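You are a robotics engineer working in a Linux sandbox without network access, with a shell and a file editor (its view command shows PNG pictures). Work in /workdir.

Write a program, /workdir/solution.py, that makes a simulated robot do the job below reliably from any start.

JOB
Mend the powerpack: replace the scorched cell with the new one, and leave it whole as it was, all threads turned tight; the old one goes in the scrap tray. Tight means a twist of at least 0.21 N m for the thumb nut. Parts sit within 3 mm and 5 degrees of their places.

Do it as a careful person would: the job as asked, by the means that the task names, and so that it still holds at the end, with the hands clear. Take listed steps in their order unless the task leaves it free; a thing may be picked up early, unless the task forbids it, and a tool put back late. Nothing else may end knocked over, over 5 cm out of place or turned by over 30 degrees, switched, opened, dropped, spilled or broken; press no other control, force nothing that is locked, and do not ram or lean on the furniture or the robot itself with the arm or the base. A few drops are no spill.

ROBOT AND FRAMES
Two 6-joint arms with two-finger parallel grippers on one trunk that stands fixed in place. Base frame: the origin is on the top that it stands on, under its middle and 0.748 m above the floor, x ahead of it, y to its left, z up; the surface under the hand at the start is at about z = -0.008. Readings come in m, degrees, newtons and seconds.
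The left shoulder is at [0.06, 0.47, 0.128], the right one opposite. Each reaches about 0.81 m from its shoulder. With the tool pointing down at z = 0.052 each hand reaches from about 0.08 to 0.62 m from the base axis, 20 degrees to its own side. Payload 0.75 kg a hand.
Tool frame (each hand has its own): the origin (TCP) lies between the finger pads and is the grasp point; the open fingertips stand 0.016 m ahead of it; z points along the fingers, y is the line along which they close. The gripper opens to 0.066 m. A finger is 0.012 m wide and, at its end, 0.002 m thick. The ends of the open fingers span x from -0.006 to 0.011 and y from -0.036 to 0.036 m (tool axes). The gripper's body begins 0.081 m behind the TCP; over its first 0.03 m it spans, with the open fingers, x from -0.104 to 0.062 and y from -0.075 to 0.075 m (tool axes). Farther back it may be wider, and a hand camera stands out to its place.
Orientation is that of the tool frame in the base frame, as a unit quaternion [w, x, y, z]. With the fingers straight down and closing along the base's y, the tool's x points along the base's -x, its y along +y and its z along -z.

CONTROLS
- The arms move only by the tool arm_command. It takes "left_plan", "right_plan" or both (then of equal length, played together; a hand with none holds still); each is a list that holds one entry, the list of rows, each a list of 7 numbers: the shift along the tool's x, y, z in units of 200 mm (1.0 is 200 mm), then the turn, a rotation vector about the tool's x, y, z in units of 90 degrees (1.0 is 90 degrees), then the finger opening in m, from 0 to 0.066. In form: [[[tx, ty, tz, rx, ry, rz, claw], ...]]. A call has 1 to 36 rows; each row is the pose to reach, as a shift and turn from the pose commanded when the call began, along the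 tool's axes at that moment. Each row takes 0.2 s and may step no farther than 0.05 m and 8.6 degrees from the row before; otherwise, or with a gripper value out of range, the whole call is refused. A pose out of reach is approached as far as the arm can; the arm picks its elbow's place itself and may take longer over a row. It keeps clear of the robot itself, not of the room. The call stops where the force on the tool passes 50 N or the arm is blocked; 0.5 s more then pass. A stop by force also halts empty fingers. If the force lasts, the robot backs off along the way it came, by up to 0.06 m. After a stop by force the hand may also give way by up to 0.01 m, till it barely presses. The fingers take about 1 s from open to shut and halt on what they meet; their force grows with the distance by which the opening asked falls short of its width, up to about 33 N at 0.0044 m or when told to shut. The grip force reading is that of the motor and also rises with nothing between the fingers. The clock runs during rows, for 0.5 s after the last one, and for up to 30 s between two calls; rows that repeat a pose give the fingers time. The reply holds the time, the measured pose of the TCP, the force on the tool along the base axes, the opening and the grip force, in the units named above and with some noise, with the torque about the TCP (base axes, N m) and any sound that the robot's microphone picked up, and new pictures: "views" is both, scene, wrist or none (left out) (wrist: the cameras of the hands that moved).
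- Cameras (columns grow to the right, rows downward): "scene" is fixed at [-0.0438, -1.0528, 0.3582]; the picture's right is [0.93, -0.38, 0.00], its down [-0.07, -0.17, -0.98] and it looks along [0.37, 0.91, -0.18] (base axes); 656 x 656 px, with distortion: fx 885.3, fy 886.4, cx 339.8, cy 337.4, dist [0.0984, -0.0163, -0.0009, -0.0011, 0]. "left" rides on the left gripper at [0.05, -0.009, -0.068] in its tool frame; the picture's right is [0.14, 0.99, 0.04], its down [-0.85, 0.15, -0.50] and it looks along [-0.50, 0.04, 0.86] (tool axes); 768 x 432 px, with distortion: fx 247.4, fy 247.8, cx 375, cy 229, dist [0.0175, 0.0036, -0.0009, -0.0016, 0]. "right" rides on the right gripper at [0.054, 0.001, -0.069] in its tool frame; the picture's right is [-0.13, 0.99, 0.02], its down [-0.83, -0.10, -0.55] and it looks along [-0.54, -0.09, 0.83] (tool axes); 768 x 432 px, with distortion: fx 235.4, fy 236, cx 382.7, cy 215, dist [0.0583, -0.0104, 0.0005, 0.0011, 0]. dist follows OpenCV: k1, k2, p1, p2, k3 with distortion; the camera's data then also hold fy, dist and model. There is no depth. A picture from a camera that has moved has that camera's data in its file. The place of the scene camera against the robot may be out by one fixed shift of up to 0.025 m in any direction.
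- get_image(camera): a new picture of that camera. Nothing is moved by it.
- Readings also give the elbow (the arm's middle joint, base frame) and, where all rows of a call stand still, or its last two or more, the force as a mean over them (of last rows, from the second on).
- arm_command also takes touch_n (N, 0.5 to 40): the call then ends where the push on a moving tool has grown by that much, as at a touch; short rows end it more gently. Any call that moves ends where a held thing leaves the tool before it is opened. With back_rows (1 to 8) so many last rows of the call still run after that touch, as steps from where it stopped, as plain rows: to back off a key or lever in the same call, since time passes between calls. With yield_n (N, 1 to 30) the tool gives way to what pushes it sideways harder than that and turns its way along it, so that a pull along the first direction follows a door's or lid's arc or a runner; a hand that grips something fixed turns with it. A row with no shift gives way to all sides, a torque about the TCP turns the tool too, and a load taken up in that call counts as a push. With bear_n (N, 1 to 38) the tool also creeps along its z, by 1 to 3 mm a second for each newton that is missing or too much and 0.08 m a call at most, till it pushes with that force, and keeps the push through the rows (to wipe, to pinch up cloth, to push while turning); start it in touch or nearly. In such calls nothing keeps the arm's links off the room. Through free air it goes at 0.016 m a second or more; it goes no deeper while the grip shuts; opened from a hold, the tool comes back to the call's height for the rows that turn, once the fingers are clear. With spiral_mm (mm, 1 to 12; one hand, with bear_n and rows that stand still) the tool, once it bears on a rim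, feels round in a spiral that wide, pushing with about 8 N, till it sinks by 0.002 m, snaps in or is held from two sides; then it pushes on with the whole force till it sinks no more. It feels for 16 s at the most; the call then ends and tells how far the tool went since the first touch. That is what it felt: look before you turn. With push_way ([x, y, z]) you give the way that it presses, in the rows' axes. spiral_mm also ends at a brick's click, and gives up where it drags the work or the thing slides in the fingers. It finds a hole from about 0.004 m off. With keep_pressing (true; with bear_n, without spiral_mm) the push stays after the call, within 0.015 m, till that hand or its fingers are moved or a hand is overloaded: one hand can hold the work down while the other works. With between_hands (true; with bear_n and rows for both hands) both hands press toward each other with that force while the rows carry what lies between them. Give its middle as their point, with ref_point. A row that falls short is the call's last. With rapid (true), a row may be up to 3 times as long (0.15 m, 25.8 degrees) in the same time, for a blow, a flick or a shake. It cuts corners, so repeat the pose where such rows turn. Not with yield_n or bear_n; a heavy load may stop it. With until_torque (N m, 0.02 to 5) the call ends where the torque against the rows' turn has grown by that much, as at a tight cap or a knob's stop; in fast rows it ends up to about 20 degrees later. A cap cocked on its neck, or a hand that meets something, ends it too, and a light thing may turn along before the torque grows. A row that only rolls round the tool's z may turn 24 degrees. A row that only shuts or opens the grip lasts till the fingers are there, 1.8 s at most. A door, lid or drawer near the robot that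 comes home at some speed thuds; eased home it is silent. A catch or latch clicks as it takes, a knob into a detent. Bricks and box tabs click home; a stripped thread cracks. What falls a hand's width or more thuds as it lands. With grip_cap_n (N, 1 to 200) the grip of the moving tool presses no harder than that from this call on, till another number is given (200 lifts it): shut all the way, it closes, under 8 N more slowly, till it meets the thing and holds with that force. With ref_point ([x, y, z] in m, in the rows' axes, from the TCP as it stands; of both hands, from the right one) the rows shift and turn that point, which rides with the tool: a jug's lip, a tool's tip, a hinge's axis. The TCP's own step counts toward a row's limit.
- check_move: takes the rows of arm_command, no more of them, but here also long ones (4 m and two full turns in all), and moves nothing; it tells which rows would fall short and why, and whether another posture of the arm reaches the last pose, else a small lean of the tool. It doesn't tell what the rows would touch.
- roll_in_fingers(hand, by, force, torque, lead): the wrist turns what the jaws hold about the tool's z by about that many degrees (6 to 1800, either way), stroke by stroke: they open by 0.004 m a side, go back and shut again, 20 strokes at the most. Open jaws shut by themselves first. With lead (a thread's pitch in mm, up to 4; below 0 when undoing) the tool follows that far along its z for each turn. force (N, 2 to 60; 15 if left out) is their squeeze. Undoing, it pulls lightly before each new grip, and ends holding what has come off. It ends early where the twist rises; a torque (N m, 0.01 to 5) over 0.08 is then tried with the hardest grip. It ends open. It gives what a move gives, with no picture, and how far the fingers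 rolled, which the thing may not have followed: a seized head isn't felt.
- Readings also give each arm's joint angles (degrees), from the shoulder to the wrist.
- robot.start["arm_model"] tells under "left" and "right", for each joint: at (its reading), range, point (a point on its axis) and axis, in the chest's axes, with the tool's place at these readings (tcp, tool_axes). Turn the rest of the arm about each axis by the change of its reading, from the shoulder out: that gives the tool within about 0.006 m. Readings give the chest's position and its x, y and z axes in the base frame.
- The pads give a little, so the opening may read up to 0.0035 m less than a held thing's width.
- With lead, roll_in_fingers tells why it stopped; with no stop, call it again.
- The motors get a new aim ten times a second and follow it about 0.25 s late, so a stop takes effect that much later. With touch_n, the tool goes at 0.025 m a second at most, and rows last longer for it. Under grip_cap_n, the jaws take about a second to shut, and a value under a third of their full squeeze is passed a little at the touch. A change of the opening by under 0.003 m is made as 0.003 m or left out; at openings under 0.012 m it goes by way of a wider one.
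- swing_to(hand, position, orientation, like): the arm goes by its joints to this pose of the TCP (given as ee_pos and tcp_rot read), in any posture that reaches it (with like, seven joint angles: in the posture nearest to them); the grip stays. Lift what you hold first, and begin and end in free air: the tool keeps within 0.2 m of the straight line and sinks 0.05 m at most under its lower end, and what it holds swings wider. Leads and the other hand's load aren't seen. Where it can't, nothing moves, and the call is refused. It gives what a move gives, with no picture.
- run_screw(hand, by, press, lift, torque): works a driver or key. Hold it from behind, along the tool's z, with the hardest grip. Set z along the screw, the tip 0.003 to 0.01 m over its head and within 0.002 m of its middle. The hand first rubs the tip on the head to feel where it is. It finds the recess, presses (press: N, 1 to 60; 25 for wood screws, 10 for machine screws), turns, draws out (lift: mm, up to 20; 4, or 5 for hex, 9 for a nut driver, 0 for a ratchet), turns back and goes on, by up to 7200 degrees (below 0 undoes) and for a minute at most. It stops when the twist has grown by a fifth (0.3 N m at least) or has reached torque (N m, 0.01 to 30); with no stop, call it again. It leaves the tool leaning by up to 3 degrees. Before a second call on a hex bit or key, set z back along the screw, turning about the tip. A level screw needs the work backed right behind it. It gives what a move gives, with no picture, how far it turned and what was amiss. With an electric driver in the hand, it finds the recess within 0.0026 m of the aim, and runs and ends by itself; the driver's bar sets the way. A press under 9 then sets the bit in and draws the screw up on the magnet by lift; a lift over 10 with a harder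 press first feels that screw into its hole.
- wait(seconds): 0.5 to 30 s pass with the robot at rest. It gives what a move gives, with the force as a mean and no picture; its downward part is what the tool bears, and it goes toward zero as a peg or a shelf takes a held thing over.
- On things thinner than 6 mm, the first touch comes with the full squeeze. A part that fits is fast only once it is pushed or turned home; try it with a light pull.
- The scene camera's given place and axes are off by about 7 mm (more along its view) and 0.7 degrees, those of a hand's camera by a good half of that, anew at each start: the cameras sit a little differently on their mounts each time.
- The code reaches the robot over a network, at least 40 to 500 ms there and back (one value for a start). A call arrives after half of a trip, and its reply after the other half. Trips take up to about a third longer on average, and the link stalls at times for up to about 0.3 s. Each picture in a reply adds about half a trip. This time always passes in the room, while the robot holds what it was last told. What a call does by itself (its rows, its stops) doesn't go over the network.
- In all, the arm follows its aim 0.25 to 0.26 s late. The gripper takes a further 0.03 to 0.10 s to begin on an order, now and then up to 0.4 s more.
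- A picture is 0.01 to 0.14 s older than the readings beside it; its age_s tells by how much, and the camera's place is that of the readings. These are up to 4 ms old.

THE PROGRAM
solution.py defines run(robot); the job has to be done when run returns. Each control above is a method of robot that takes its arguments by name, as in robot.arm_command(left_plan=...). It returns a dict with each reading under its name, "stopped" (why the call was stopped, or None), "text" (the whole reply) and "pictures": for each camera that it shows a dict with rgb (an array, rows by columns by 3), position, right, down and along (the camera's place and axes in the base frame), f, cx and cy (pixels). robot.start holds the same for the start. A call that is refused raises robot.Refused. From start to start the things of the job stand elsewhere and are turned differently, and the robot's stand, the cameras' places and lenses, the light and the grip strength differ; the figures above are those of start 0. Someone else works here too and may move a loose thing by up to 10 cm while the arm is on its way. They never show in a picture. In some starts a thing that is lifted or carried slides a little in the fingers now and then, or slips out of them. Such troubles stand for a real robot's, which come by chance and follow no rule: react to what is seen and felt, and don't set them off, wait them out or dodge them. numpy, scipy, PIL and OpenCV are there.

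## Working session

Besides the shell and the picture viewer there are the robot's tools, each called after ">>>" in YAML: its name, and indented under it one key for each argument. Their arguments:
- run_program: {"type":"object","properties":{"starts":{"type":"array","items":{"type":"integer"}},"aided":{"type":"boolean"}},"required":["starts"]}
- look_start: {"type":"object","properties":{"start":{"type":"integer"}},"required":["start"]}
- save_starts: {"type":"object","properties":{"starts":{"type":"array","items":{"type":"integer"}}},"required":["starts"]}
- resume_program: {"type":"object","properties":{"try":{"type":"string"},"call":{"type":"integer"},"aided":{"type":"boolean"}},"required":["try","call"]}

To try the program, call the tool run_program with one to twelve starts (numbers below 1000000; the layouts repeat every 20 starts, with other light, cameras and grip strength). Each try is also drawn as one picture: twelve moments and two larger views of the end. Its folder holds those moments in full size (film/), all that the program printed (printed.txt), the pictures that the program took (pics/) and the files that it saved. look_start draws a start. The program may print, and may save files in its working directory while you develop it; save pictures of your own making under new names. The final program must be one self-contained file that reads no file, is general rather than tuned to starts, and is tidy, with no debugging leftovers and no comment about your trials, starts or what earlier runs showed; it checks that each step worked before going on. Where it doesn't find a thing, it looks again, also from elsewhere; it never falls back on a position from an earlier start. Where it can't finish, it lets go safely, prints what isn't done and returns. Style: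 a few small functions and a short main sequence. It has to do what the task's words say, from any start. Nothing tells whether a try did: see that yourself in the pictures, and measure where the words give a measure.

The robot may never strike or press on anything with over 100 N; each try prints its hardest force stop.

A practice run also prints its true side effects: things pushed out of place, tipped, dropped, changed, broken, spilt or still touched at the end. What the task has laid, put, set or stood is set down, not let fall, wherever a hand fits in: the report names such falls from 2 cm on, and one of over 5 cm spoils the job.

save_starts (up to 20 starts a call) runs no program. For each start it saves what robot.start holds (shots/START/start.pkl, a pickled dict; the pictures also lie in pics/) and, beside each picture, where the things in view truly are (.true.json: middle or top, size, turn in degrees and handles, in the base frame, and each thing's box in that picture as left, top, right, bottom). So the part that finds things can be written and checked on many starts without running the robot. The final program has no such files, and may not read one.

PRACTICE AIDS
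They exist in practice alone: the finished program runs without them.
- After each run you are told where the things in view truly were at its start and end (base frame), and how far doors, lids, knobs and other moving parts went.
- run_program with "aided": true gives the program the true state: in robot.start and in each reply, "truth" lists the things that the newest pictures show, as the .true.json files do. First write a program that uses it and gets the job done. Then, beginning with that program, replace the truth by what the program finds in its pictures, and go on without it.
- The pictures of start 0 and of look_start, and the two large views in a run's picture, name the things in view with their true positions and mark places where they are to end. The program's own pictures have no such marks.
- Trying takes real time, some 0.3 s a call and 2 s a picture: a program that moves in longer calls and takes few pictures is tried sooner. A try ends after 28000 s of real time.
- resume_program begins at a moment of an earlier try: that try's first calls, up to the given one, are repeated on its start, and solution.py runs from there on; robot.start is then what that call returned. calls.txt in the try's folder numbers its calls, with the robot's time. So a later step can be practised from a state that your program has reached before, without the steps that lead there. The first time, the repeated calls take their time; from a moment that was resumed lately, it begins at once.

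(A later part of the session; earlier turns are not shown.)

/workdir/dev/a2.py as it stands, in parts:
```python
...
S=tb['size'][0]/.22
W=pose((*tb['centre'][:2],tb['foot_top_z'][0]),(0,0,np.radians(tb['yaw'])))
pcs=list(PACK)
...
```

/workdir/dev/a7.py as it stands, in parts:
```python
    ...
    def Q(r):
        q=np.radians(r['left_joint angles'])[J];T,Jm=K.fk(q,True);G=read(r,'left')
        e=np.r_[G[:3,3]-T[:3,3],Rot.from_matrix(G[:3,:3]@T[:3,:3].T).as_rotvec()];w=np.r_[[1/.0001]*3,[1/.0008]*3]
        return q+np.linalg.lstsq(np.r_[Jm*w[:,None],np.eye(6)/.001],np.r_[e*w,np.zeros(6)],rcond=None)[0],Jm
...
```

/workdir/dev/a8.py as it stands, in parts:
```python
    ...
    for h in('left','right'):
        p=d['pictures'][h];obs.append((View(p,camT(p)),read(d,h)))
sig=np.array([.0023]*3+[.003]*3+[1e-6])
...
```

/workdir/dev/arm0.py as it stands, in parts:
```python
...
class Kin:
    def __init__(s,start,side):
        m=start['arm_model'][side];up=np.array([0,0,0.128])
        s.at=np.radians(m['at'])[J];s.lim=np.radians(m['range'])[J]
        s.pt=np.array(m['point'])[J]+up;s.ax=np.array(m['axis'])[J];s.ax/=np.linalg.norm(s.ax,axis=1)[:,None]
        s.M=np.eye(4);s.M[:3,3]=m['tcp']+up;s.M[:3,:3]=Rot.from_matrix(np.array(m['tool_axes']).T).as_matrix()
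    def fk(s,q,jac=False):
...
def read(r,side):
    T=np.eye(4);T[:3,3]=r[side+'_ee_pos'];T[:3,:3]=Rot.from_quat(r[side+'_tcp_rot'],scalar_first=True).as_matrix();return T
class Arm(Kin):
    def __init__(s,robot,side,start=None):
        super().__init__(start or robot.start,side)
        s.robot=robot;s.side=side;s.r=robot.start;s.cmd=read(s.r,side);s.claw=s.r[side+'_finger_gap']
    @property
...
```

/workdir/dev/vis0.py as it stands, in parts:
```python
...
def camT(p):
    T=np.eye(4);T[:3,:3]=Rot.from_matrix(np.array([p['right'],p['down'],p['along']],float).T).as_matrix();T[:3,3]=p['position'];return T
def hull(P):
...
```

View /tmp/a.png

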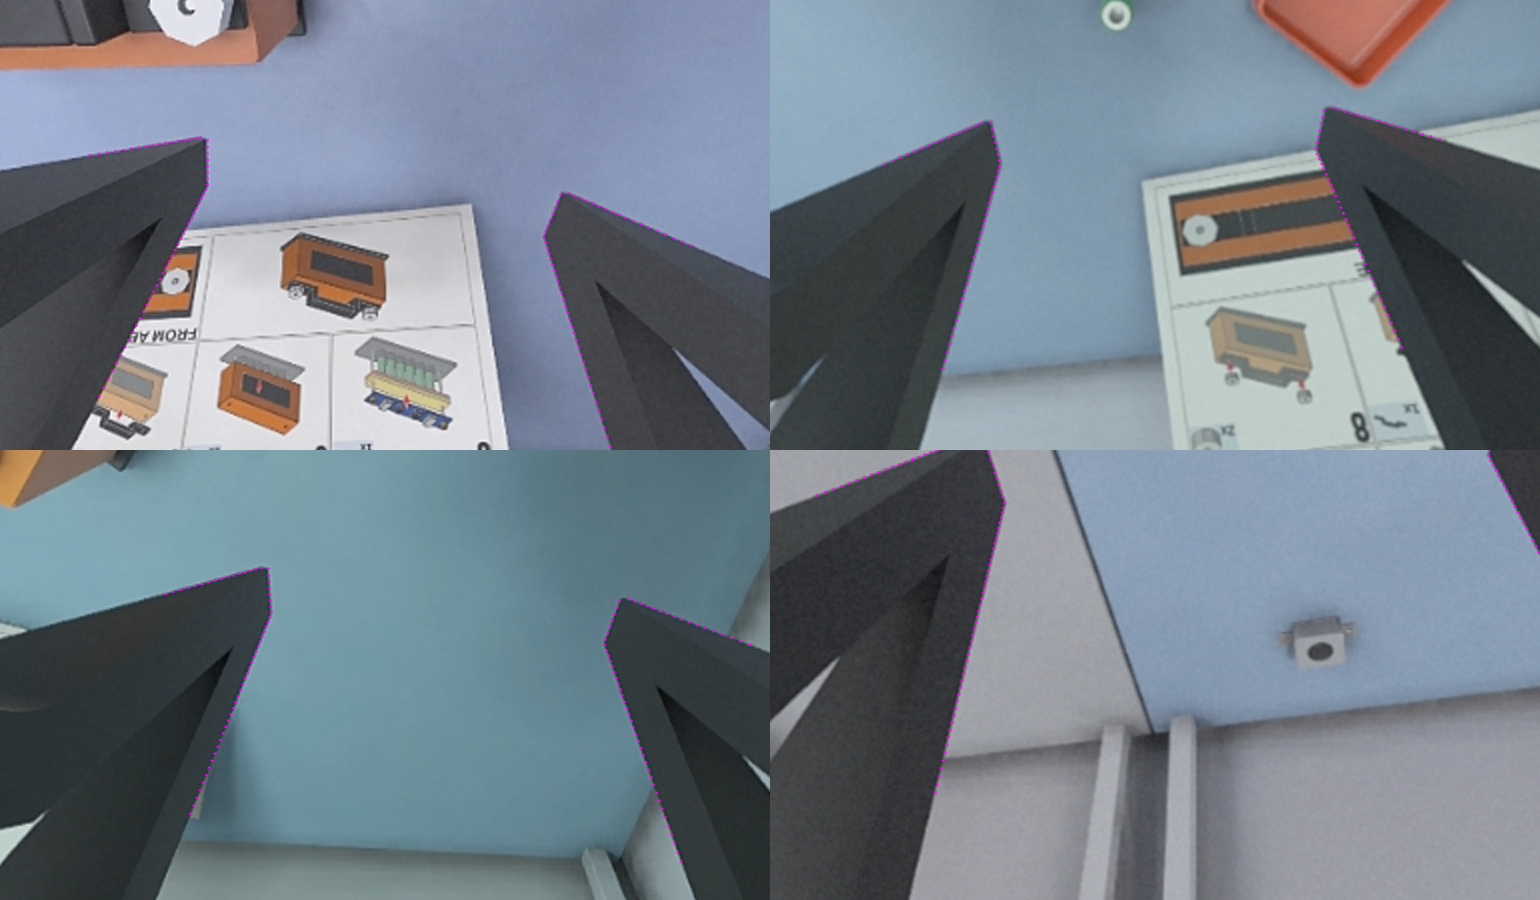

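```bash
mkdir -p /workdir/src && cd /workdir/src && cat > 10_geometry.py <<'EOF'
"""Mend the powerpack: strip it down, swap the scorched cell and build it up again.

Things are found by fitting edge models to the hand cameras' pictures. Each arm
is first calibrated on the pack, as its readings are some degrees off.
Poses are 4x4 matrices in metres; shapes are given in millimetres.
"""
from itertools import product

import cv2
import numpy as np
from numpy.linalg import inv, norm
from scipy.optimize import least_squares
from scipy.spatial import ConvexHull
from scipy.spatial.transform import Rotation

MM = 0.001
DEG = np.pi / 180
OPEN = 0.066


class Trouble(Exception):
    """A step did not work out."""


# ---------------------------------------------------------------- geometry

def pose(place=(0, 0, 0), turn=(0, 0, 0)):
    T = np.eye(4)
    T[:3, :3] = cv2.Rodrigues(np.array(turn, float))[0]
    T[:3, 3] = place
    return T


def flat(x=0.0, y=0.0, z=0.0, yaw=0.0):
    return pose((x, y, z), (0, 0, yaw))


def down(place, yaw=0.0, lean=0.0):
    """A hand that points down, its camera facing along yaw, leaning that way."""
    return flat(*place, yaw) @ pose(turn=(0, np.pi - lean, 0))


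def twist(T):
    return np.r_[T[:3, 3], Rotation.from_matrix(T[:3, :3]).as_rotvec()]


def carry(T, points):
    return np.asarray(points) @ T[:3, :3].T + T[:3, 3]


def unit(v):
    return v / np.maximum(norm(v, axis=-1, keepdims=True), 1e-12)


def wrap(angle, period=2 * np.pi):
    return (angle + period / 2) % period - period / 2


def yaw_of(T):
    return np.arctan2(T[1, 0], T[0, 0])


def tilt_of(T):
    return np.arccos(np.clip(T[2, 2], -1, 1))


def level(T, z=None):
    return flat(T[0, 3], T[1, 3], T[2, 3] if z is None else z, yaw_of(T))


def between(A, B, share):
    step = twist(inv(A) @ B) * share
    return A @ pose(step[:3], step[3:])


EOF
cat > 20_shapes.py <<'EOF'
# ---------------------------------------------------------------- shapes

def ring(radius, x=0.0, y=0.0, corners=24):
    a = np.arange(corners) * 2 * np.pi / corners
    return np.c_[x + radius * np.cos(a), y + radius * np.sin(a)]


def rect(length, width, x=0.0, y=0.0):
    return np.array([(1, 1), (-1, 1), (-1, -1), (1, -1)]) * (length / 2, width / 2) + (x, y)


def prism(outline, foot, top, creases=False):
    """A convex solid: its planes, and its edges (ends, both faces' normals, crease flag)."""
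    n = len(outline)
    low, high = (np.c_[outline, np.full(n, z)] * MM for z in (foot, top))
    up = np.tile((0, 0, 1.0), (n, 1))
    side = unit(np.cross(np.roll(low, -1, 0) - low, up))
    planes = np.r_[np.c_[side, (side * low).sum(1)], [(0, 0, 1, top * MM), (0, 0, -1, -foot * MM)]]
    flag = np.full(n, creases)
    return planes, np.r_[np.c_[high, np.roll(high, -1, 0), up, side, flag],
                         np.c_[low, np.roll(low, -1, 0), -up, side, flag],
                         np.c_[low, high, side, np.roll(side, 1, 0), flag & (n <= 8)]]


def mark(outline, z, facing=1.0):
    """An outline on a face, such as the rim of a hole."""
    points = np.c_[outline, np.full(len(outline), z)] * MM
    normal = np.tile((0, 0, facing), (len(outline), 1))
    return None, np.c_[points, np.roll(points, -1, 0), normal, normal, np.ones(len(outline))]


def hull(points):
    planes = np.unique(ConvexHull(np.array(points) * MM).equations.round(7), axis=0)
    return planes * (1, 1, 1, -1), np.zeros((0, 13))


def fingers(gap):
    """The fingers' bulk, with the outline of their tips as the hand's camera sees it."""
    bulk = ([(11, -1, 15.5), (-1, -1, 15.5), (11.5, 2.5, 15.5), (-1, 2.5, 15.5), (20, 20, -25),
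             (20, 2.5, -25), (-32, 7, -75), (-32, 45, -75), (20, 45, -75), (20, 7, -75)],
            [(20, 6, -22), (20, 22, -22), (27, 42, -36), (27, 8, -36), (30, 48, -75), (30, 7, -75),
             (-8, 48, -75), (-8, 10, -22)])
    lines = (((10.2, 0, 14.3), (0.2, 0, 14.3)), ((0.2, 0, 14.3), (-13.3, 3.6, -25)),
             ((10.2, 1.1, 14.3), (14.8, 10.7, -8)))
    both = [lambda p, side=side: (np.array(p) + (0, gap / 2 / MM, 0)) * (1, side, 1) for side in (1, -1)]
    edges = [np.r_[put(line).ravel() * MM, 1, 0, 0, 1, 0, 0, 1] for put in both for line in lines]
    return [hull(put(points)) for put in both for points in bulk], [(None, np.array(edges))]


STUD = 88.0
ENDS = (1, -1)
SHAPES = {
    "base": [prism(rect(219.5, 71.7), 0, 9.8)] + [prism(ring(3, STUD * e), 10, 129) for e in ENDS],
    "hood": [prism(rect(211.8, 55.8), 0, 99, True)] + [mark(ring(4, STUD * e), 99) for e in ENDS],
    "handle": [prism(rect(85, 23.3), 24.4, 33.4)]
              + [prism(rect(11.2, 23, 48.1 * e), 0, 33.7) for e in ENDS]
              + [prism(rect(50.2, 23.6, 78.8 * e), 0, 7.6) for e in ENDS],
    "nut": [prism(ring(14.6, corners=8), 0, 17, True), mark(ring(3), 17), mark(ring(3), 0, -1)],
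    "cell": [prism(ring(9), 0, 65, True)],
}


class Body:
    """A rigid thing: convex solids and edges, a pose and a size factor."""

    def __init__(self, kind, T, size=1.0, pieces=None):
        pieces = pieces or SHAPES[kind]
        self.kind, self.T, self.size = kind, T, size
        self.solids = [planes for planes, _ in pieces if planes is not None]
        self.edges = np.vstack([edges for _, edges in pieces])

    def local(self, points):
        return carry(inv(self.T), points) / self.size

    def world(self, points):
        return carry(self.T, np.asarray(points) * self.size)

    def hides(self, eye, points):
        """Which of the points lie behind this body as seen from the eye."""
        eye = self.local(eye)
        rays = self.local(points) - eye
        hidden = np.zeros(len(points), bool)
        for planes in self.solids:
            slope = rays @ planes[:, :3].T + 1e-15
            meets = (planes[:, 3] - 0.3 * MM - planes[:, :3] @ eye) / slope
            hidden |= np.where(slope < 0, meets, 0).max(1) < np.where(slope > 0, meets, 1).min(1)
        return hidden

    def outline(self, eye, spacing):
        """Points and directions, in its own frame, along the edges that face the eye."""
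        eye, edges = self.local(eye), self.edges
        sight = eye - edges[:, :3]
        one, two = (sight * edges[:, 6:9]).sum(1) > 0, (sight * edges[:, 9:12]).sum(1) > 0
        edges = edges[np.where(edges[:, 12] > 0, one | two, one ^ two)]
        lengths = norm(unit(edges[:, :3] - eye) - unit(edges[:, 3:6] - eye), axis=1)
        starts = np.r_[0, np.cumsum(lengths)]
        along = np.arange(spacing / 2, starts[-1], spacing)
        k = np.searchsorted(starts, along) - 1
        spans = edges[k, 3:6] - edges[k, :3]
        return edges[k, :3] + spans * ((along - starts[k]) / lengths[k])[:, None], unit(spans)


EOF
cat > 30_vision.py <<'EOF'
# ---------------------------------------------------------------- vision

STANDING = np.array([20 * MM, 20 * MM, 3 * MM, 0.5 * DEG, 0.5 * DEG, 20 * DEG])
ANYHOW = np.array([20 * MM] * 3 + [6 * DEG] * 3)


class View:
    """One picture with its camera's pose and the bodies that block its sight."""

    def __init__(self, picture, T, blinds=()):
        self.picture, self.T, self.blinds = picture, T, list(blinds)
        self.rgb = cv2.GaussianBlur(picture["rgb"].astype(np.float32), (0, 0), 0.7)
        self.log = np.log(self.rgb + 30)
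        self.dist = np.array(picture.get("dist", np.zeros(5)), float)
        self.focal = np.array([picture["f"], picture.get("fy", picture["f"])])
        self.centre = np.array([picture["cx"], picture["cy"]])

    @property
    def eye(self):
        return self.T[:3, 3]

    def project(self, points):
        seen = (points - self.eye) @ self.T[:3, :3]
        depth = np.maximum(seen[..., 2], 1e-4)
        x, y = seen[..., 0] / depth, seen[..., 1] / depth
        k1, k2, p1, p2, _ = self.dist
        r = np.minimum(x * x + y * y, 3.5)
        grow = 1 + k1 * r + k2 * r * r + 2 * np.clip(p1 * y + p2 * x, -0.1, 0.1)
        return np.stack([x * grow + p2 * r, y * grow + p1 * r], -1) * self.focal + self.centre

    def ground(self, pixel, z):
        """Where the pixel's ray meets the height z."""
        ideal = cv2.undistortPoints(((pixel - self.centre) / self.focal).reshape(1, 1, 2), np.eye(3), self.dist)
        ray = self.T[:3, :3] @ np.r_[ideal.ravel(), 1]
        return self.eye + ray * (z - self.eye[2]) / min(ray[2], -1e-3)

    def shows(self, points, bodies=()):
        pixels = self.project(points)
        shown = ((pixels > 4) & (pixels < np.array(self.rgb.shape[1::-1]) - 5)).all(-1)
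        for body in self.blinds + list(bodies):
            shown[shown] = ~body.hides(self.eye, points[shown])
        return shown

    def edges_near(self, points, ways, reach):
        """For each model point: the normal, and the places and strengths of edges along it."""
        pixels = self.project(points)
        tangent = unit(self.project(points + 1e-4 * ways) - pixels)
        normal = tangent[:, ::-1] * (1, -1)
        steps = np.arange(-reach - 2, reach + 3.0)
        grid = pixels[:, None] + steps[:, None] * normal[:, None]
        profile = sum(sample(self.log, grid + k * tangent[:, None]) for k in (-1.5, 0, 1.5)) / 3
        slope = norm(profile[:, 2:] - profile[:, :-2], axis=2)
        a, b, c = slope[:, :-2], slope[:, 1:-1], slope[:, 2:]
        peak = (b > a) & (b >= c)
        offsets = steps[2:-2] + np.where(peak, (a - c) / np.minimum(a - 2 * b + c, -1e-6) / 2, 0)
        return normal, (pixels * normal).sum(1)[:, None] + offsets, peak * np.clip((b - 0.04) / 0.2, 0, 1)

    def fit(self, body, others=(), slack=STANDING, reaches=(9, 5, 3, 2)):
        """Draw the body's edges onto the picture's; returns the share of them that found support."""
        first, prior, weight = body.T, np.diag(slack ** -2.0), np.zeros(1)
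        for reach in reaches:
            points, ways = body.outline(self.eye, 3 / self.focal[0])
            shown = self.shows(body.world(points), [body, *others])
            if shown.sum() < 10:
                return 0.0
            points, ways = points[shown], ways[shown]
            normal, places, strengths = self.edges_near(body.world(points), ways @ body.T[:3, :3].T, reach)
            rows = np.arange(len(points))
            for spread in reach * np.array([0.6, 0.5, 0.4, 0.35]):
                nudged = body.world(points) + 1e-5 * np.r_[np.zeros((1, 3)), body.T[:3, :3].T][:, None]
                across = (self.project(nudged) * normal).sum(-1)
                slopes = (across[1:] - across[0]).T / 1e-5
                jacobian = np.c_[slopes, np.cross(points * body.size, slopes)] / (2 * spread)
                misses = (places - across[0][:, None]) / spread
                weights = strengths * np.exp(-misses ** 2 / 2)
                best = weights.argmax(1)
                miss, weight = misses[rows, best] / 2, weights[rows, best]
                step = np.linalg.solve(jacobian.T @ (jacobian * weight[:, None]) + prior,
                                       jacobian.T @ (weight * miss) - prior @ twist(inv(first) @ body.T))
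                body.T = body.T @ pose(step[:3], step[3:])
        return weight.sum() / (len(weight) + 4)

    def best_fit(self, body, guesses, others=(), slack=STANDING, reaches=(9, 5, 3, 2)):
        """Fit from each guess and leave the body at the best outcome."""
        outcomes = [(0.0, body.T)]
        for guess in guesses:
            body.T = guess
            outcomes.append((self.fit(body, others, slack, reaches), body.T))
        score, body.T = max(outcomes, key=lambda outcome: outcome[0])
        return score


def sample(image, pixels):
    pixels = np.clip(pixels, -9, 9999).astype(np.float32)
    return cv2.remap(image, pixels[..., 0], pixels[..., 1], cv2.INTER_LINEAR, borderMode=cv2.BORDER_REPLICATE)


def camera_pose(picture):
    axes = np.array([picture["right"], picture["down"], picture["along"]], float).T
    return pose(picture["position"], Rotation.from_matrix(axes).as_rotvec())


def around(T, spread):
    """The pose and four neighbours of it, as first guesses."""
    return [T] + [T @ flat(x * spread, y * spread) for x, y in product(ENDS, ENDS)]


EOF
cat > 40_arm.py <<'EOF'
# ---------------------------------------------------------------- arms

JOINTS = [0, 1, 3, 4, 5, 6]
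SHAKE = np.array([0.7, 0.0, -1.2, 1.2, 1.5, 1.4]) * DEG


class Arm:
    """One arm: its kinematics, its calibration and its motions, in true poses."""

    def __init__(self, robot, side, start):
        self.robot, self.side = robot, side
        model, chest = start["arm_model"][side], np.array(start["chest position"])
        self.zero = np.radians(model["at"])[JOINTS]
        self.limits = np.radians(model["range"])[JOINTS]
        self.points = np.array(model["point"])[JOINTS] + chest
        self.axes = unit(np.array(model["axis"])[JOINTS])
        self.tool = pose(model["tcp"] + chest, Rotation.from_matrix(np.array(model["tool_axes"]).T).as_rotvec())
        self.shoulder = self.points[1]
        self.inward = -np.sign(self.shoulder[1])
        self.errors = np.zeros(15)
        self.mount = inv(self.read_pose(start)) @ camera_pose(start["pictures"][side])
        self.claw, self.load, self.grip = OPEN, None, None
        self.note(start)
        self.aim = self.q

    def forward(self, q):
        """The tool's pose as the motors read it, and its Jacobian."""
        T, axes, points = np.eye(4), [], []
        for axis, point, angle in zip(self.axes, self.points, q - self.zero):
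            axes.append(T[:3, :3] @ axis)
            points.append(carry(T, point))
            hinge = pose(turn=axis * angle)
            hinge[:3, 3] = point - hinge[:3, :3] @ point
            T = T @ hinge
        T = T @ self.tool
        return T, np.c_[np.cross(axes, T[:3, 3] - points), axes].T

    def true(self, q):
        return pose(self.errors[6:9]) @ self.forward(q + self.errors[:6])[0]

    def camera(self, q):
        return self.true(q) @ pose(self.errors[9:12], self.errors[12:15]) @ self.mount

    def bearing(self, place):
        return np.arctan2(place[1] - self.shoulder[1], place[0] - self.shoulder[0])

    def out(self, turn, radius, z):
        """The place at that radius from the shoulder, turned from ahead toward the other arm."""
        return np.r_[self.shoulder[:2] + radius * np.array([np.cos(turn), self.inward * np.sin(turn)]), z]

    def joints(self, T, margin=2 * DEG):
        """The joint readings that put the hand truly at T, or None."""
        goal, bearing = pose(-self.errors[6:9]) @ T, self.bearing(T[:3, 3])
        roll = wrap(bearing - np.arctan2(-T[0, 1], T[1, 1]))
        q = np.array([self.inward * bearing, 0.3, 1.2, 0, 1.5, self.inward * roll])
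        for _ in range(16):
            now, jacobian = self.forward(q)
            miss = gap_between(now, goal)
            if np.abs(miss).max() < 1e-5:
                q -= self.errors[:6]
                return q if (np.abs(q - self.limits.mean(1)) < np.ptp(self.limits, axis=1) / 2 - margin).all() else None
            step = np.linalg.solve(jacobian.T @ jacobian + 1e-7 * np.eye(6), jacobian.T @ miss)
            q += step * min(1, 0.6 / np.abs(step).max())
        return None

    def solve(self, T):
        q = self.joints(T)
        if q is None:
            raise Trouble(f"the {self.side} hand cannot reach {T[:3, 3].round(3)}")
        return q

    def read_pose(self, reply):
        w, x, y, z = reply[self.side + "_tcp_rot"]
        return pose(reply[self.side + "_ee_pos"], Rotation.from_quat([x, y, z, w]).as_rotvec())

    def note(self, reply):
        """Take in the readings; the tool's place sharpens the coarse joint angles."""
        q = np.radians(reply[self.side + "_joint angles"])[JOINTS]
        now, jacobian = self.forward(q)
        trust = np.repeat([10.0, 1.2], 3)
        self.q = q + np.linalg.lstsq(np.r_[jacobian * trust[:, None], np.eye(6)],
                                     np.r_[gap_between(now, self.read_pose(reply)) * trust, np.zeros(6)], rcond=None)[0]
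        self.reply, self.gap = reply, reply[self.side + "_finger_gap"]

    @property
    def hand(self):
        return self.true(self.q)

    def play(self, aims, **options):
        """Command the joint aims, one a row; False if the arm was stopped."""
        for first in range(0, len(aims), 36):
            batch, origin = aims[first:first + 36], inv(self.forward(self.aim)[0])
            steps = [twist(origin @ self.forward(q)[0]) / np.repeat([0.2, np.pi / 2], 3) for q in batch]
            plan = [[step.tolist() + [float(self.claw)] for step in steps]]
            self.note(self.robot.arm_command(**{self.side + "_plan": plan}, **options))
            self.aim = batch[-1]
            if self.reply["stopped"]:
                self.aim = self.q
                return False
        return True

    def anchor(self, aim):
        """Command a nearby aim in absolute terms, since rows only give steps."""
        T = self.forward(aim)[0]
        x, y, z, w = Rotation.from_matrix(T[:3, :3]).as_quat().tolist()
        self.note(self.robot.swing_to(hand=self.side, position=T[:3, 3].tolist(), orientation=[w, x, y, z]))
        self.aim = aim

    def set_claw(self, opening, **options):
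        self.claw = float(np.clip(opening, 0, OPEN))
        self.play([self.aim] * 2, **options)

    def droop(self, q):
        """How far the shoulder trails its aim while it lifts."""
        reach = norm(self.forward(q)[0][:2, 3] - self.shoulder[:2])
        return np.array([0, -5.2 * DEG * reach, 0, 0, 0, 0])

    def follow(self, path, pace=0.03, **options):
        """Go along joint waypoints, easing in and out; pace is about the metres a row."""
        path = np.array([self.q, *path])
        marks = np.r_[0, np.cumsum(norm(np.diff(path, axis=0) * (0.5, 0.45, 0.3, 0.3, 0.3, 0.25), axis=1) + 1e-9)]
        speeds = []
        while sum(speeds) < marks[-1]:
            speeds.insert(len(speeds) // 2, min(pace, 0.003 * (len(speeds) + 1)))
        along = np.cumsum(speeds) / sum(speeds) * marks[-1]
        lead, last, aims = self.aim - self.q, self.q, []
        for q in np.array([np.interp(along, marks, column) for column in path.T]).T:
            wanted = self.droop(q) if q[1] < last[1] else np.zeros(6)
            lead = lead + (wanted - lead) * np.r_[0.5, min(0.7, abs(q[1] - last[1]) / (0.4 * DEG)), [0.5] * 4]
            aims.append(q + lead)
            last = q
        return self.play(aims + aims[-1:], **options)

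    def line(self, A, B):
        count = int(norm(A[:3, 3] - B[:3, 3]) / 0.02) + 1
        return [self.solve(between(A, B, k / count)) for k in range(1, count + 1)]

    def slide(self, T, pace=0.015, **options):
        return self.follow(self.line(self.hand, T), pace, **options)

    def look(self):
        picture = self.robot.get_image(camera=self.side)["pictures"][self.side]
        view = View(picture, self.camera(self.q), [Body("fingers", self.hand, pieces=fingers(self.gap)[0])])
        view.q, view.gap = self.q, self.gap
        return view

    def landing(self, goal, point):
        """The joints at which the shoulder alone brings the hand's point to its goal's height."""
        q = self.q.copy()
        for _ in range(3):
            now = carry(self.true(q), point)
            q[1] += (now[2] - carry(goal, point)[2]) / norm(now[:2] - self.shoulder[:2])
        return q

    def settle(self, goal, point=(0, 0, 0), tolerance=0.4 * MM, tries=10):
        """Shake the sticky joints into place, so that lowering the shoulder alone leads to the goal."""
        target, bias = self.solve(goal), np.zeros(6)
        for attempt in range(tries):
            q = self.landing(goal, point)
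            now, jacobian = self.true(q), self.forward(q + self.errors[:6])[1]
            jacobian[:3] += np.cross(jacobian[3:].T, now[:3, :3] @ point).T
            miss = gap_between(now @ pose(point), goal @ pose(point))
            if norm(miss[3:5]) > 0.9 * DEG and attempt < tries - 4 or norm(miss[:2]) > 3 * MM:
                wanted, moving = target, SHAKE != 0
            else:
                wanted = q + np.r_[0, 0, 0, np.linalg.solve(jacobian[[0, 1, 5], 3:], miss[[0, 1, 5]])]
                moving = np.abs(wanted - q) * (0, 0, 0, 0.2, 0.2, 0.1) > tolerance
            if not moving.any():
                return True
            middle = np.where(moving, wanted + bias, self.aim)
            self.play([middle + moving * SHAKE * (-1) ** k * (1 - k / 9) for k in range(10)])
            bias += moving * 0.3 * (wanted - self.q)
        return False

    def dip(self, goal, point=(0, 0, 0), beyond=0.0):
        """Lower the shoulder alone to the goal's height, and by some more angle to press."""
        end = self.aim.copy()
        end[1] = self.landing(goal, point)[1] - 0.3 * DEG + beyond
        count = int(abs(end[1] - self.aim[1]) / (0.4 * DEG)) + 2
        return self.play(list(np.linspace(self.aim, end, count)[1:]) + [end])


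def gap_between(A, B):
    """The shift and turn from A to B in base axes."""
    return np.r_[B[:3, 3] - A[:3, 3], Rotation.from_matrix(B[:3, :3] @ A[:3, :3].T).as_rotvec()]


EOF
cat > ../dev/rec.py <<'EOF'
"""dev only: records calls and replies"""
import pickle, numpy as np, time
np.set_printoptions(precision=4,suppress=True,linewidth=200)
class Rec:
    def __init__(s,robot):
        s.r=robot;s.start=robot.start;s.Refused=robot.Refused;s.n=0;s.npic=0;s.f=open('calls.pkl','wb');s.truth={};s.logf=open('log.txt','w');s.last=robot.start;s.t=0
    def log(s,*a):
        print(f'[{s.n} p{s.npic}]',*a,file=s.logf,flush=True)
    def __getattr__(s,name):
        def call(**k):
            s.n+=1
            try: r=getattr(s.r,name)(**k)
            except s.Refused as e:
                s.log('REFUSED',name,e);raise
            if r.get('pictures'):s.npic+=1
            s.last=r;s.t=r.get('time_s',s.t)
            pickle.dump((s.n,s.npic,name,k,{a:b for a,b in r.items() if a!='pictures'}),s.f);s.f.flush()
            extra=[l for l in r['text'].split('\n') if not l.startswith(('left_','right_','chest','time_s','left joints','right joints','taken'))]
            if r.get('stopped') or (extra and name!='check_move'):s.log(name,'STOP' if r.get('stopped') else '',' | '.join(extra) or r.get('stopped'))
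            return r
        return call
EOF
cat > ../dev/build.sh <<'EOF'
cd /workdir && cat src/*.py > dev/mend.py
EOF
sh ../dev/build.sh; cd /workdir; cat > solution.py <<'EOF'
import sys; sys.path.insert(0,'/workdir/dev')
from mend import *
from rec import *
def moved(pieces,T):
    out=[]
    for pl,e in pieces:
        e=e.copy();e[:,:3]=carry(T,e[:,:3]);e[:,3:6]=carry(T,e[:,3:6])
        out.append((None if pl is None else np.c_[pl[:,:3],pl[:,3]+pl[:,:3]@T[:3,3]],e))
    return out
PACK=SHAPES['base'][:1]+moved(SHAPES['hood'][:1],flat(z=.01))+moved(SHAPES['handle'],flat(z=.109))+[prism(ring(14.1,88*e),117.5,134.5) for e in ENDS]+[mark(ring(3,88*e),134.5) for e in ENDS]
def calib(a,pack,obs,W0):
    sig=np.r_[np.array([2,1,1.5,3,3,3])*DEG,[3*MM]*3,[1.5*MM]*3,[.3*DEG]*3,[.001]*3,.01,.003]
    def res(x):
        a.errors=x[:15];W=flat(*x[15:18])@W0@flat(yaw=x[18]);s=np.exp(x[19]);R=[]
        for q,M,su in obs:
            M=M.copy();M[:3,3]*=s/su
            R.append(twist(flat(z=-.1)@inv(W)@a.camera(q)@M@flat(z=.1)))
        pack.T,pack.size=W,s
        return np.array(R)
    x=least_squares(lambda x:np.r_[(res(x)/np.repeat([.5*MM,.25*DEG],3)).ravel(),x/sig],np.zeros(20),x_scale=sig).x
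    return res(x),x
def run(robot):
    R=Rec(robot);log=R.log
    a,b=Arm(R,'left',R.start),Arm(R,'right',R.start)
    tb=R.start['truth'][0];W0=flat(*tb['centre'][:2],tb['foot_top_z'][0],tb['yaw']*DEG)
    pack=Body('pack',W0,1.,PACK)
    a.anchor(a.q);b.anchor(b.q)
    b.follow([b.solve(down(b.out(0,.25,.3)))])
    v=a.look();f=Body('f',a.hand,pieces=fingers(a.gap)[1]);v.blinds=[]
    s=v.best_fit(f,around(a.hand,3*MM),slack=np.repeat([2.5*MM,.25*DEG],3));log('fingers',s,twist(inv(a.hand)@f.T))
    a.mount=inv(f.T)@v.T
    c=pack.world((0,0,.09));obs=[];be=a.bearing(c)
    for yaw,lean,d in((0,0,.26),(60,10,.24),(90,-10,.22),(30,-15,.2),(0,20,.3),(-40,15,.22),(-80,-5,.24),(-20,-10,.19)):
        G=down((0,0,0),be+yaw*DEG,lean*DEG);G[:3,3]=c-G[:3,:3]@(np.array([.05,0,-.07])+d*np.array([-.25,0,.97]))
        q=a.joints(G)
        if q is None:continue
        a.follow([q]);v=a.look()
        s=v.best_fit(pack,around(pack.T,10*MM),slack=ANYHOW,reaches=(14,9,5,3,2))
        obs.append((a.q,inv(v.T)@pack.T,pack.size));r,x=calib(a,pack,obs,W0)
        log('view',s,gap_between(G,a.hand),r[-1])
    log(r.std(0),x[:6]/DEG,x[6:])
    pickle.dump((R.start,a.errors,a.mount,pack),open('state.pkl','wb'))
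    for e,spot in((-1,(.36,.42)),):
        nut=Body('nut',pack.T@flat(.088*e,0,.117),pack.size)
        p=nut.world((0,0,.02))
        a.follow([a.solve(down(p+(0,0,.05),be))]);v=a.look()
        s=v.best_fit(nut,[nut.T@flat(yaw=k*15*DEG) for k in range(3)]);log('nut',s,twist(nut.T))
        G=down(nut.world((0,0,.019)),be+wrap(yaw_of(nut.T)+22.5*DEG-be,45*DEG))
        a.claw=.04;a.slide(flat(z=.025)@G);log(a.settle(G),gap_between(G,a.hand));a.dip(G);log('dip',gap_between(G,a.hand))
        v=a.look();log(v.fit(nut),twist(inv(a.hand)@nut.T))
        for k in range(4):
            r=R.roll_in_fingers(hand='left',by=-720,lead=-1.,force=20);a.note(r);log(r['text']);v=a.look();log([t for t in R.last['truth'] if 'nut' in t['name'] or 'base' in t['name']])
            if a.gap<.029:break
EOF
```

```text
(no output)
```

>>> run_program:
  starts: [0]
  aided: true

```text
start 0: the program ran to its end; ended at 361 s after 33 calls; force stops 0; side effects: pack hood is still touched; pack handle is still touched; picture: runs/008_start0/film.png
truly, at the start (base frame, m): powerpack base middle [0.36, 0.121, 0.056], turned -78.0 degrees; cell middle [0.404, -0.053, 0.024], turned 66.0 degrees; pack hood middle [0.36, 0.121, 0.051], turned -78.0 degrees; carrying handle middle [0.36, 0.121, 0.118], turned -78.0 degrees; thumb nut middle [0.341, 0.207, 0.117], turned -78.0 degrees; thumb nut middle [0.379, 0.035, 0.117], turned -78.0 degrees; pack scrap top [0.503, -0.176, -0.005], turned -84.0 degrees; mug middle [0.134, -0.137, 0.039], turned 141.0 degrees; scrap tray middle [0.503, -0.176, 0.006], turned -84.0 degrees; leaflet middle [0.62, 0.21, 0.118], turned -72.0 degrees
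truly, at the end (base frame, m): powerpack base middle [0.375, 0.13, 0.056], turned -83.0 degrees; cell middle [0.404, -0.053, 0.024], turned 66.0 degrees; pack hood middle [0.375, 0.13, 0.051], turned -83.0 degrees; carrying handle middle [0.375, 0.13, 0.118], turned -83.0 degrees; thumb nut middle [0.365, 0.217, 0.122], turned 98.0 degrees; thumb nut middle [0.385, 0.042, 0.117], turned -83.0 degrees; pack scrap top [0.503, -0.176, -0.005], turned -84.0 degrees; leaflet middle [0.62, 0.21, 0.118], turned -72.0 degrees; mug middle [0.134, -0.137, 0.039], turned 141.0 degrees; scrap tray middle [0.503, -0.176, 0.006], turned -84.0 degrees
```

```bash
cd /workdir; grep -v '^right_\|^chest\|elbow' runs/008*/log.txt | cut -c1-600
```

```text
[4 p1] fingers 0.9384505642557776 [ 0.0017 -0.      0.0014  0.0007  0.0012 -0.0009]
[6 p2] view 0.7270388434948278 [-0.0017 -0.0057 -0.0055 -0.0383  0.0065  0.0181] [ 0.      0.      0.     -0.0008  0.0017 -0.0001]
[8 p3] view 0.6772092861646438 [-0.0014  0.0016  0.0009  0.0042  0.0055  0.0016] [ 0.0001 -0.0001 -0.0004  0.0029  0.0008  0.001 ]
[10 p4] view 0.8042987439206252 [-0.0011  0.001  -0.0067  0.0122  0.0057 -0.0065] [ 0.0002 -0.      0.0004  0.0028  0.0013 -0.0004]
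[12 p5] view 0.7740883156535984 [-0.0003  0.0008  0.0021  0.0009  0.006   0.0069] [ 0.0001  0.0001 -0.0002  0.0009 -0.0016  0.0002]
[14 p6] view 0.8701656439589812 [-0.002   0.0019 -0.0051  0.0153  0.0059  0.0061] [ 0.0001  0.0002  0.0003 -0.0013  0.0015 -0.0006]
[16 p7] view 0.847314311389948 [ 0.0007  0.0021 -0.0055  0.0109  0.0108  0.0047] [ 0.0004 -0.0002 -0.      0.0007  0.0009  0.    ]
[18 p8] view 0.8548476528322021 [-0.001   0.0004 -0.0046  0.0109  0.0127 -0.0094] [0.0002 0.0002 0.0003 0.0046 0.0083 0.0001]
[18 p8] [0.0002 0.0002 0.0003 0.0026 0.0033 0.0007] [-0.1145 -0.0322 -0.0141  1.7446 -2.2978  0.6103] [-0.0048  0.0043 -0.0002 -0.0018 -0.0001  0.0012  0.0003 -0.0014 -0.0001  0.0005 -0.0005  0.     -0.0046 -0.0003]
[20 p9] nut 0.7110281510139078 [ 0.3426  0.2068  0.1093 -0.0003 -0.0043 -1.3837]
[23 p9] True [-0.0002  0.0004  0.0053 -0.01   -0.0136 -0.0015]
[24 p9] dip [-0.0002  0.0001  0.0017 -0.0045 -0.0081 -0.0027]
[25 p10] 0.5081161575220202 [ 0.     -0.0001  0.0207  0.5833 -3.0863 -0.0111]
[26 p10] roll_in_fingers  fingers rolled: -410.0 | strokes: 7
[26 p10] time_s: 126.2
left_ee_pos: [0.3434, 0.2121, 0.1326]
left_tcp_rot: [-0.016, 0.829, -0.559, -0.02]
left_wrist_force: [1.6, -0.3, 0.4]
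left_mean force: [1.06, -1.16, 0.22]
left_wrist_torque: [0.11, 0.02, 0.03]
left_finger_gap: 0.0611
left_finger_force: 0.1
left_joint angles: [43.0, 8.6, 0.0, 97.6, -1.5, 76.3, 155.3]
fingers rolled: -410.0
strokes: 7
[27 p11] [{'name': 'powerpack base', 'centre': [0.36, 0.121, 0.056], 'size': [0.22, 0.072, 0.13], 'yaw': -77.0, 'tilt': 0, 'foot_top_z': [-0.008, 0.121]}, {'name': 'thumb nut', 'centre': [0.34, 0.207, 0.118], 'size': [0.029, 0.029, 0.017], 'yaw': -26.0, 'tilt': 0, 'foot_top_z': [0.11, 0.127]}, {'name': 'thumb nut', 'centre': [0.379, 0.035, 0.117], 'size': [0.029, 0.029, 0.017], 'yaw': -77.0, 'tilt': 0, 'foot_top_z': [0.109, 0.126]}]
[28 p11] roll_in_fingers  fingers rolled: -602.0 | strokes: 6
[28 p11] time_s: 194.4
left_ee_pos: [0.3437, 0.212, 0.1339]
left_tcp_rot: [-0.015, 0.86, -0.509, -0.02]
left_wrist_force: [1.6, -1.6, 0.2]
left_mean force: [1.2, -0.59, 0.68]
left_wrist_torque: [0.07, -0.01, -0.02]
left_finger_gap: 0.0441
left_finger_force: 0.1
left_joint angles: [42.9, 8.7, 0.0, 97.3, -1.2, 76.6, 162.0]
fingers rolled: -602.0
strokes: 6
[29 p12] [{'name': 'powerpack base', 'centre': [0.359, 0.121, 0.056], 'size': [0.22, 0.072, 0.13], 'yaw': -77.0, 'tilt': 0, 'foot_top_z': [-0.008, 0.121]}, {'name': 'thumb nut', 'centre': [0.34, 0.207, 0.12], 'size': [0.029, 0.029, 0.017], 'yaw': -152.0, 'tilt': 0, 'foot_top_z': [0.111, 0.128]}, {'name': 'thumb nut', 'centre': [0.379, 0.036, 0.117], 'size': [0.029, 0.029, 0.017], 'yaw': -77.0, 'tilt': 0, 'foot_top_z': [0.109, 0.126]}]
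[30 p12] roll_in_fingers  fingers rolled: -462.0 | strokes: 5
[30 p12] time_s: 282.7
left_ee_pos: [0.35, 0.2158, 0.1291]
left_tcp_rot: [-0.009, 0.813, -0.581, -0.017]
left_wrist_force: [2.0, -1.5, 1.5]
left_mean force: [2.41, -2.2, 0.49]
left_wrist_torque: [0.03, -0.04, 0.0]
left_finger_gap: 0.066
left_finger_force: 0.1
left_joint angles: [41.6, 8.9, 0.0, 97.8, -0.8, 75.3, 150.7]
fingers rolled: -462.0
strokes: 5
[31 p13] [{'name': 'powerpack base', 'centre': [0.367, 0.124, 0.056], 'size': [0.22, 0.072, 0.13], 'yaw': -82.0, 'tilt': 0, 'foot_top_z': [-0.008, 0.121]}, {'name': 'thumb nut', 'centre': [0.354, 0.211, 0.121], 'size': [0.029, 0.029, 0.017], 'yaw': -46.0, 'tilt': 0, 'foot_top_z': [0.113, 0.13]}, {'name': 'thumb nut', 'centre': [0.379, 0.037, 0.117], 'size': [0.029, 0.029, 0.017], 'yaw': -82.0, 'tilt': 0, 'foot_top_z': [0.109, 0.126]}]
[32 p13] roll_in_fingers STOP fingers rolled: -151.0 | strokes: 3 | stopped: the grip shut on nothing
[32 p13] time_s: 360.9
left_ee_pos: [0.3597, 0.2249, 0.1171]
left_tcp_rot: [-0.015, 0.196, 0.98, 0.029]
left_wrist_force: [3.9, 4.2, 5.4]
left_mean force: [2.74, 4.23, 6.13]
left_wrist_torque: [0.16, -0.08, -0.05]
left_finger_gap: 0.0291
left_finger_force: 17.6
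left_joint angles: [40.3, 10.6, 0.0, 97.9, -2.1, 74.6, 18.3]
fingers rolled: -151.0
strokes: 3
stopped: the grip shut on nothing
[33 p14] [{'name': 'powerpack base', 'centre': [0.375, 0.13, 0.056], 'size': [0.22, 0.072, 0.13], 'yaw': -83.0, 'tilt': 0, 'foot_top_z': [-0.008, 0.121]}, {'name': 'thumb nut', 'centre': [0.365, 0.217, 0.122], 'size': [0.029, 0.029, 0.017], 'yaw': 98.0, 'tilt': 0, 'foot_top_z': [0.113, 0.13]}, {'name': 'thumb nut', 'centre': [0.385, 0.042, 0.117], 'size': [0.029, 0.029, 0.017], 'yaw': -83.0, 'tilt': 0, 'foot_top_z': [0.109, 0.126]}]
```

```bash
cd /workdir; cat > dev/show.py <<'EOF'
import sys,glob,cv2,numpy as np
# show.py run n n n ...  -> /tmp/a.png
run=glob.glob(f'/workdir/runs/{sys.argv[1]}*')[0];ims=[]
for n in sys.argv[2:]:
    if n[0]=='f':f=glob.glob(f'{run}/film/{int(n[1:]):02d}_*.png')[0]
    else:
        f=glob.glob(f'{run}/dbg/{int(n):03d}.jpg') or glob.glob(f'{run}/pics/{int(n):03d}_*.png');f=f[0]
    im=cv2.imread(f)
    k=min(768/im.shape[1],432/im.shape[0]);im=cv2.resize(im,None,fx=k,fy=k,interpolation=cv2.INTER_AREA)
    if f.endswith('png'):im=(255*(im/255.)**.75).astype('uint8')
    o=np.zeros((432,768,3),'uint8');o[:im.shape[0],:im.shape[1]]=im
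    cv2.putText(o,n,(5,425),0,.7,(0,255,255),2);ims.append(o)
if len(ims)%2:ims.append(ims[0]*0)
cv2.imwrite('/tmp/a.png',np.vstack([np.hstack(ims[k:k+2]) for k in range(0,len(ims),2)]))
EOF
python3 dev/show.py 008 9 10 11 12 13 14
```

```text
Traceback (most recent call last):
  File "/workdir/dev/show.py", line 7, in <module>
    f=glob.glob(f'{run}/dbg/{int(n):03d}.jpg') or glob.glob(f'{run}/pics/{int(n):03d}_*.png');f=f[0]
                                                                                                ~^^^
IndexError: list index out of range
```

View /tmp/a.png

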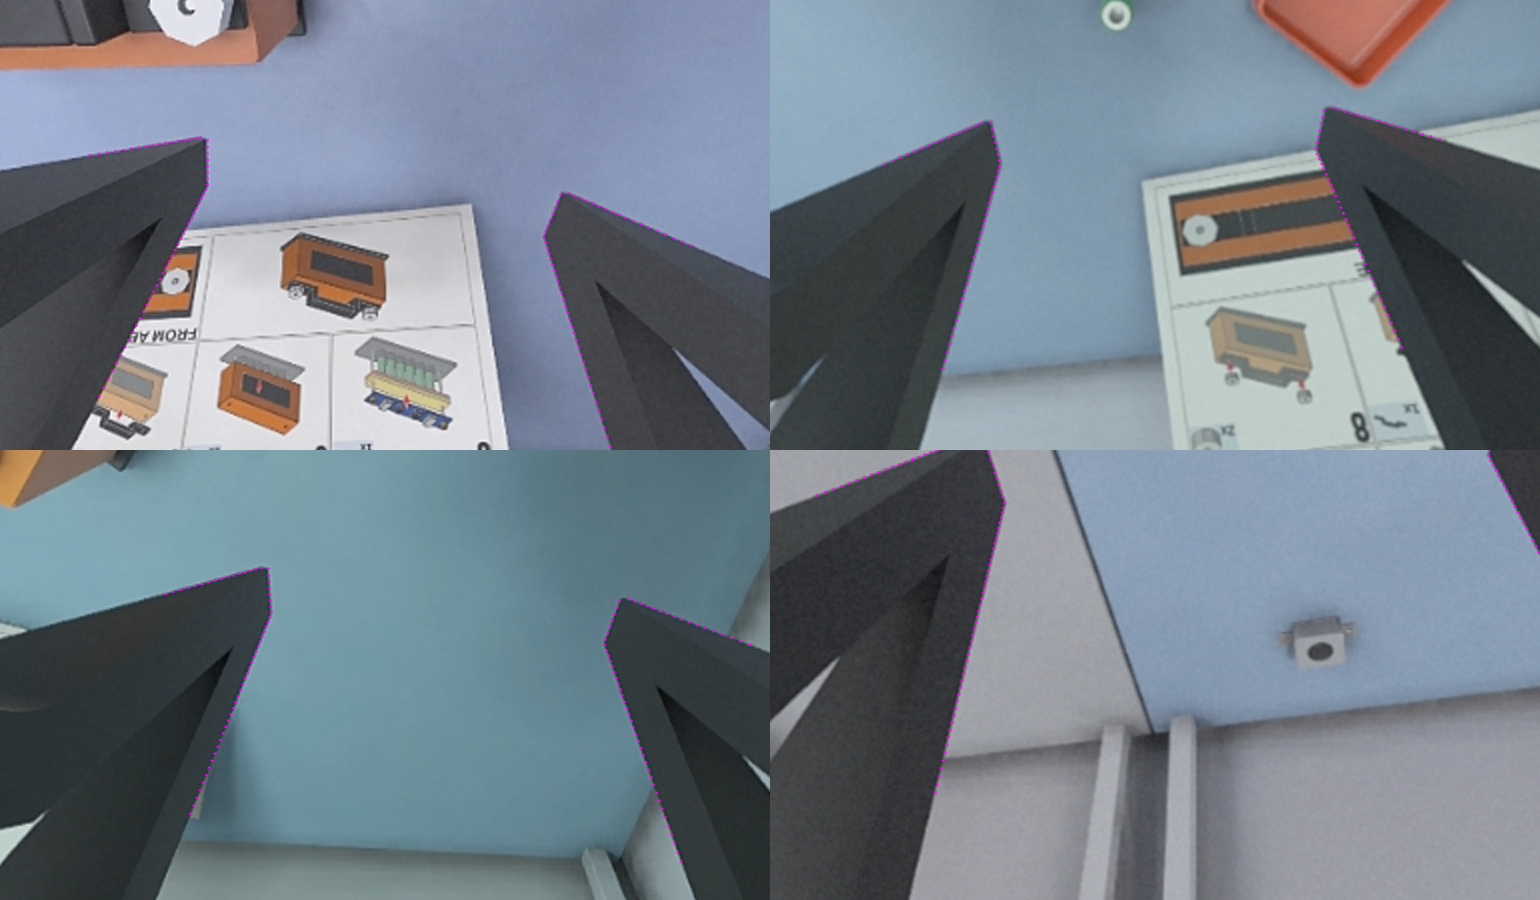

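```bash
cd /workdir; ls runs/008*/pics | tr '\n' ' '; ls runs/003_start0/pics | tr '\n' ' '; df -h /workdir | tail -1; du -sh runs
```

```text
000_left.json 000_left.png 000_right.json 000_right.png 000_scene.json 000_scene.png 005_left.json 005_left.png 007_left.json 007_left.png 010_left.json 010_left.png 012_left.json 012_left.png 015_left.json 015_left.png 017_left.json 017_left.png 020_left.json 020_left.png 022_left.json 022_left.png 025_left.json 025_left.png 031_left.json 031_left.png 034_left.json 034_left.png 037_left.json 037_left.png 040_left.json 040_left.png 043_left.json 043_left.png 000_left.json 000_left.png 000_right.json 000_right.png 000_scene.json 000_scene.png 002_left.json 002_left.png 004_left.json 004_left.png 005_left.json 005_left.png 006_left.json 006_left.png 008_left.json 008_left.png 009_left.json 009_left.png 010_left.json 010_left.png 012_left.json 012_left.png 013_left.json 013_left.png 015_left.json 015_left.png 016_left.json 016_left.png 017_left.json 017_left.png 019_left.json 019_left.png 020_left.json 020_left.png 021_left.json 021_left.png 023_left.json 023_left.png 024_left.json 024_left.png 026_left.json 026_left.png 027_left.json 027_left.png 028_left.json 028_left.png 030_left.json 030_left.png 031_left.json 031_left.png 032_left.json 032_left.png 034_left.json 034_left.png 037_right.json 037_right.png 039_right.json 039_right.png 040_right.json 040_right.png 042_right.json 042_right.png 043_right.json 043_right.png 045_right.json 045_right.png 046_right.json 046_right.png 047_right.json 047_right.png 049_right.json 049_right.png 050_right.json 050_right.png 051_right.json 051_right.png 053_right.json 053_right.png 054_right.json 054_right.png 055_right.json 055_right.png 057_right.json 057_right.png 058_right.json 058_right.png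 060_right.json 060_right.png 061_right.json 061_right.png 062_right.json 062_right.png 064_right.json 064_right.png 065_right.json 065_right.png 066_right.json 066_right.png 068_right.json 068_right.png 069_right.json 069_right.png /dev/vda        252G  1.9G   80G   3% /
227M	runs
```

```bash
cd /workdir; sed -i "s|glob.glob(f'{run}/pics/{int(n):03d}_\*.png')|sorted(glob.glob(f'{run}/pics/*.png'),key=lambda s:int(s.split('/')[-1].split('_')[0]))[int(n)+2:]|" dev/show.py; python3 dev/show.py 008 9 10 11 12 13 14
```

```text
(no output)
```

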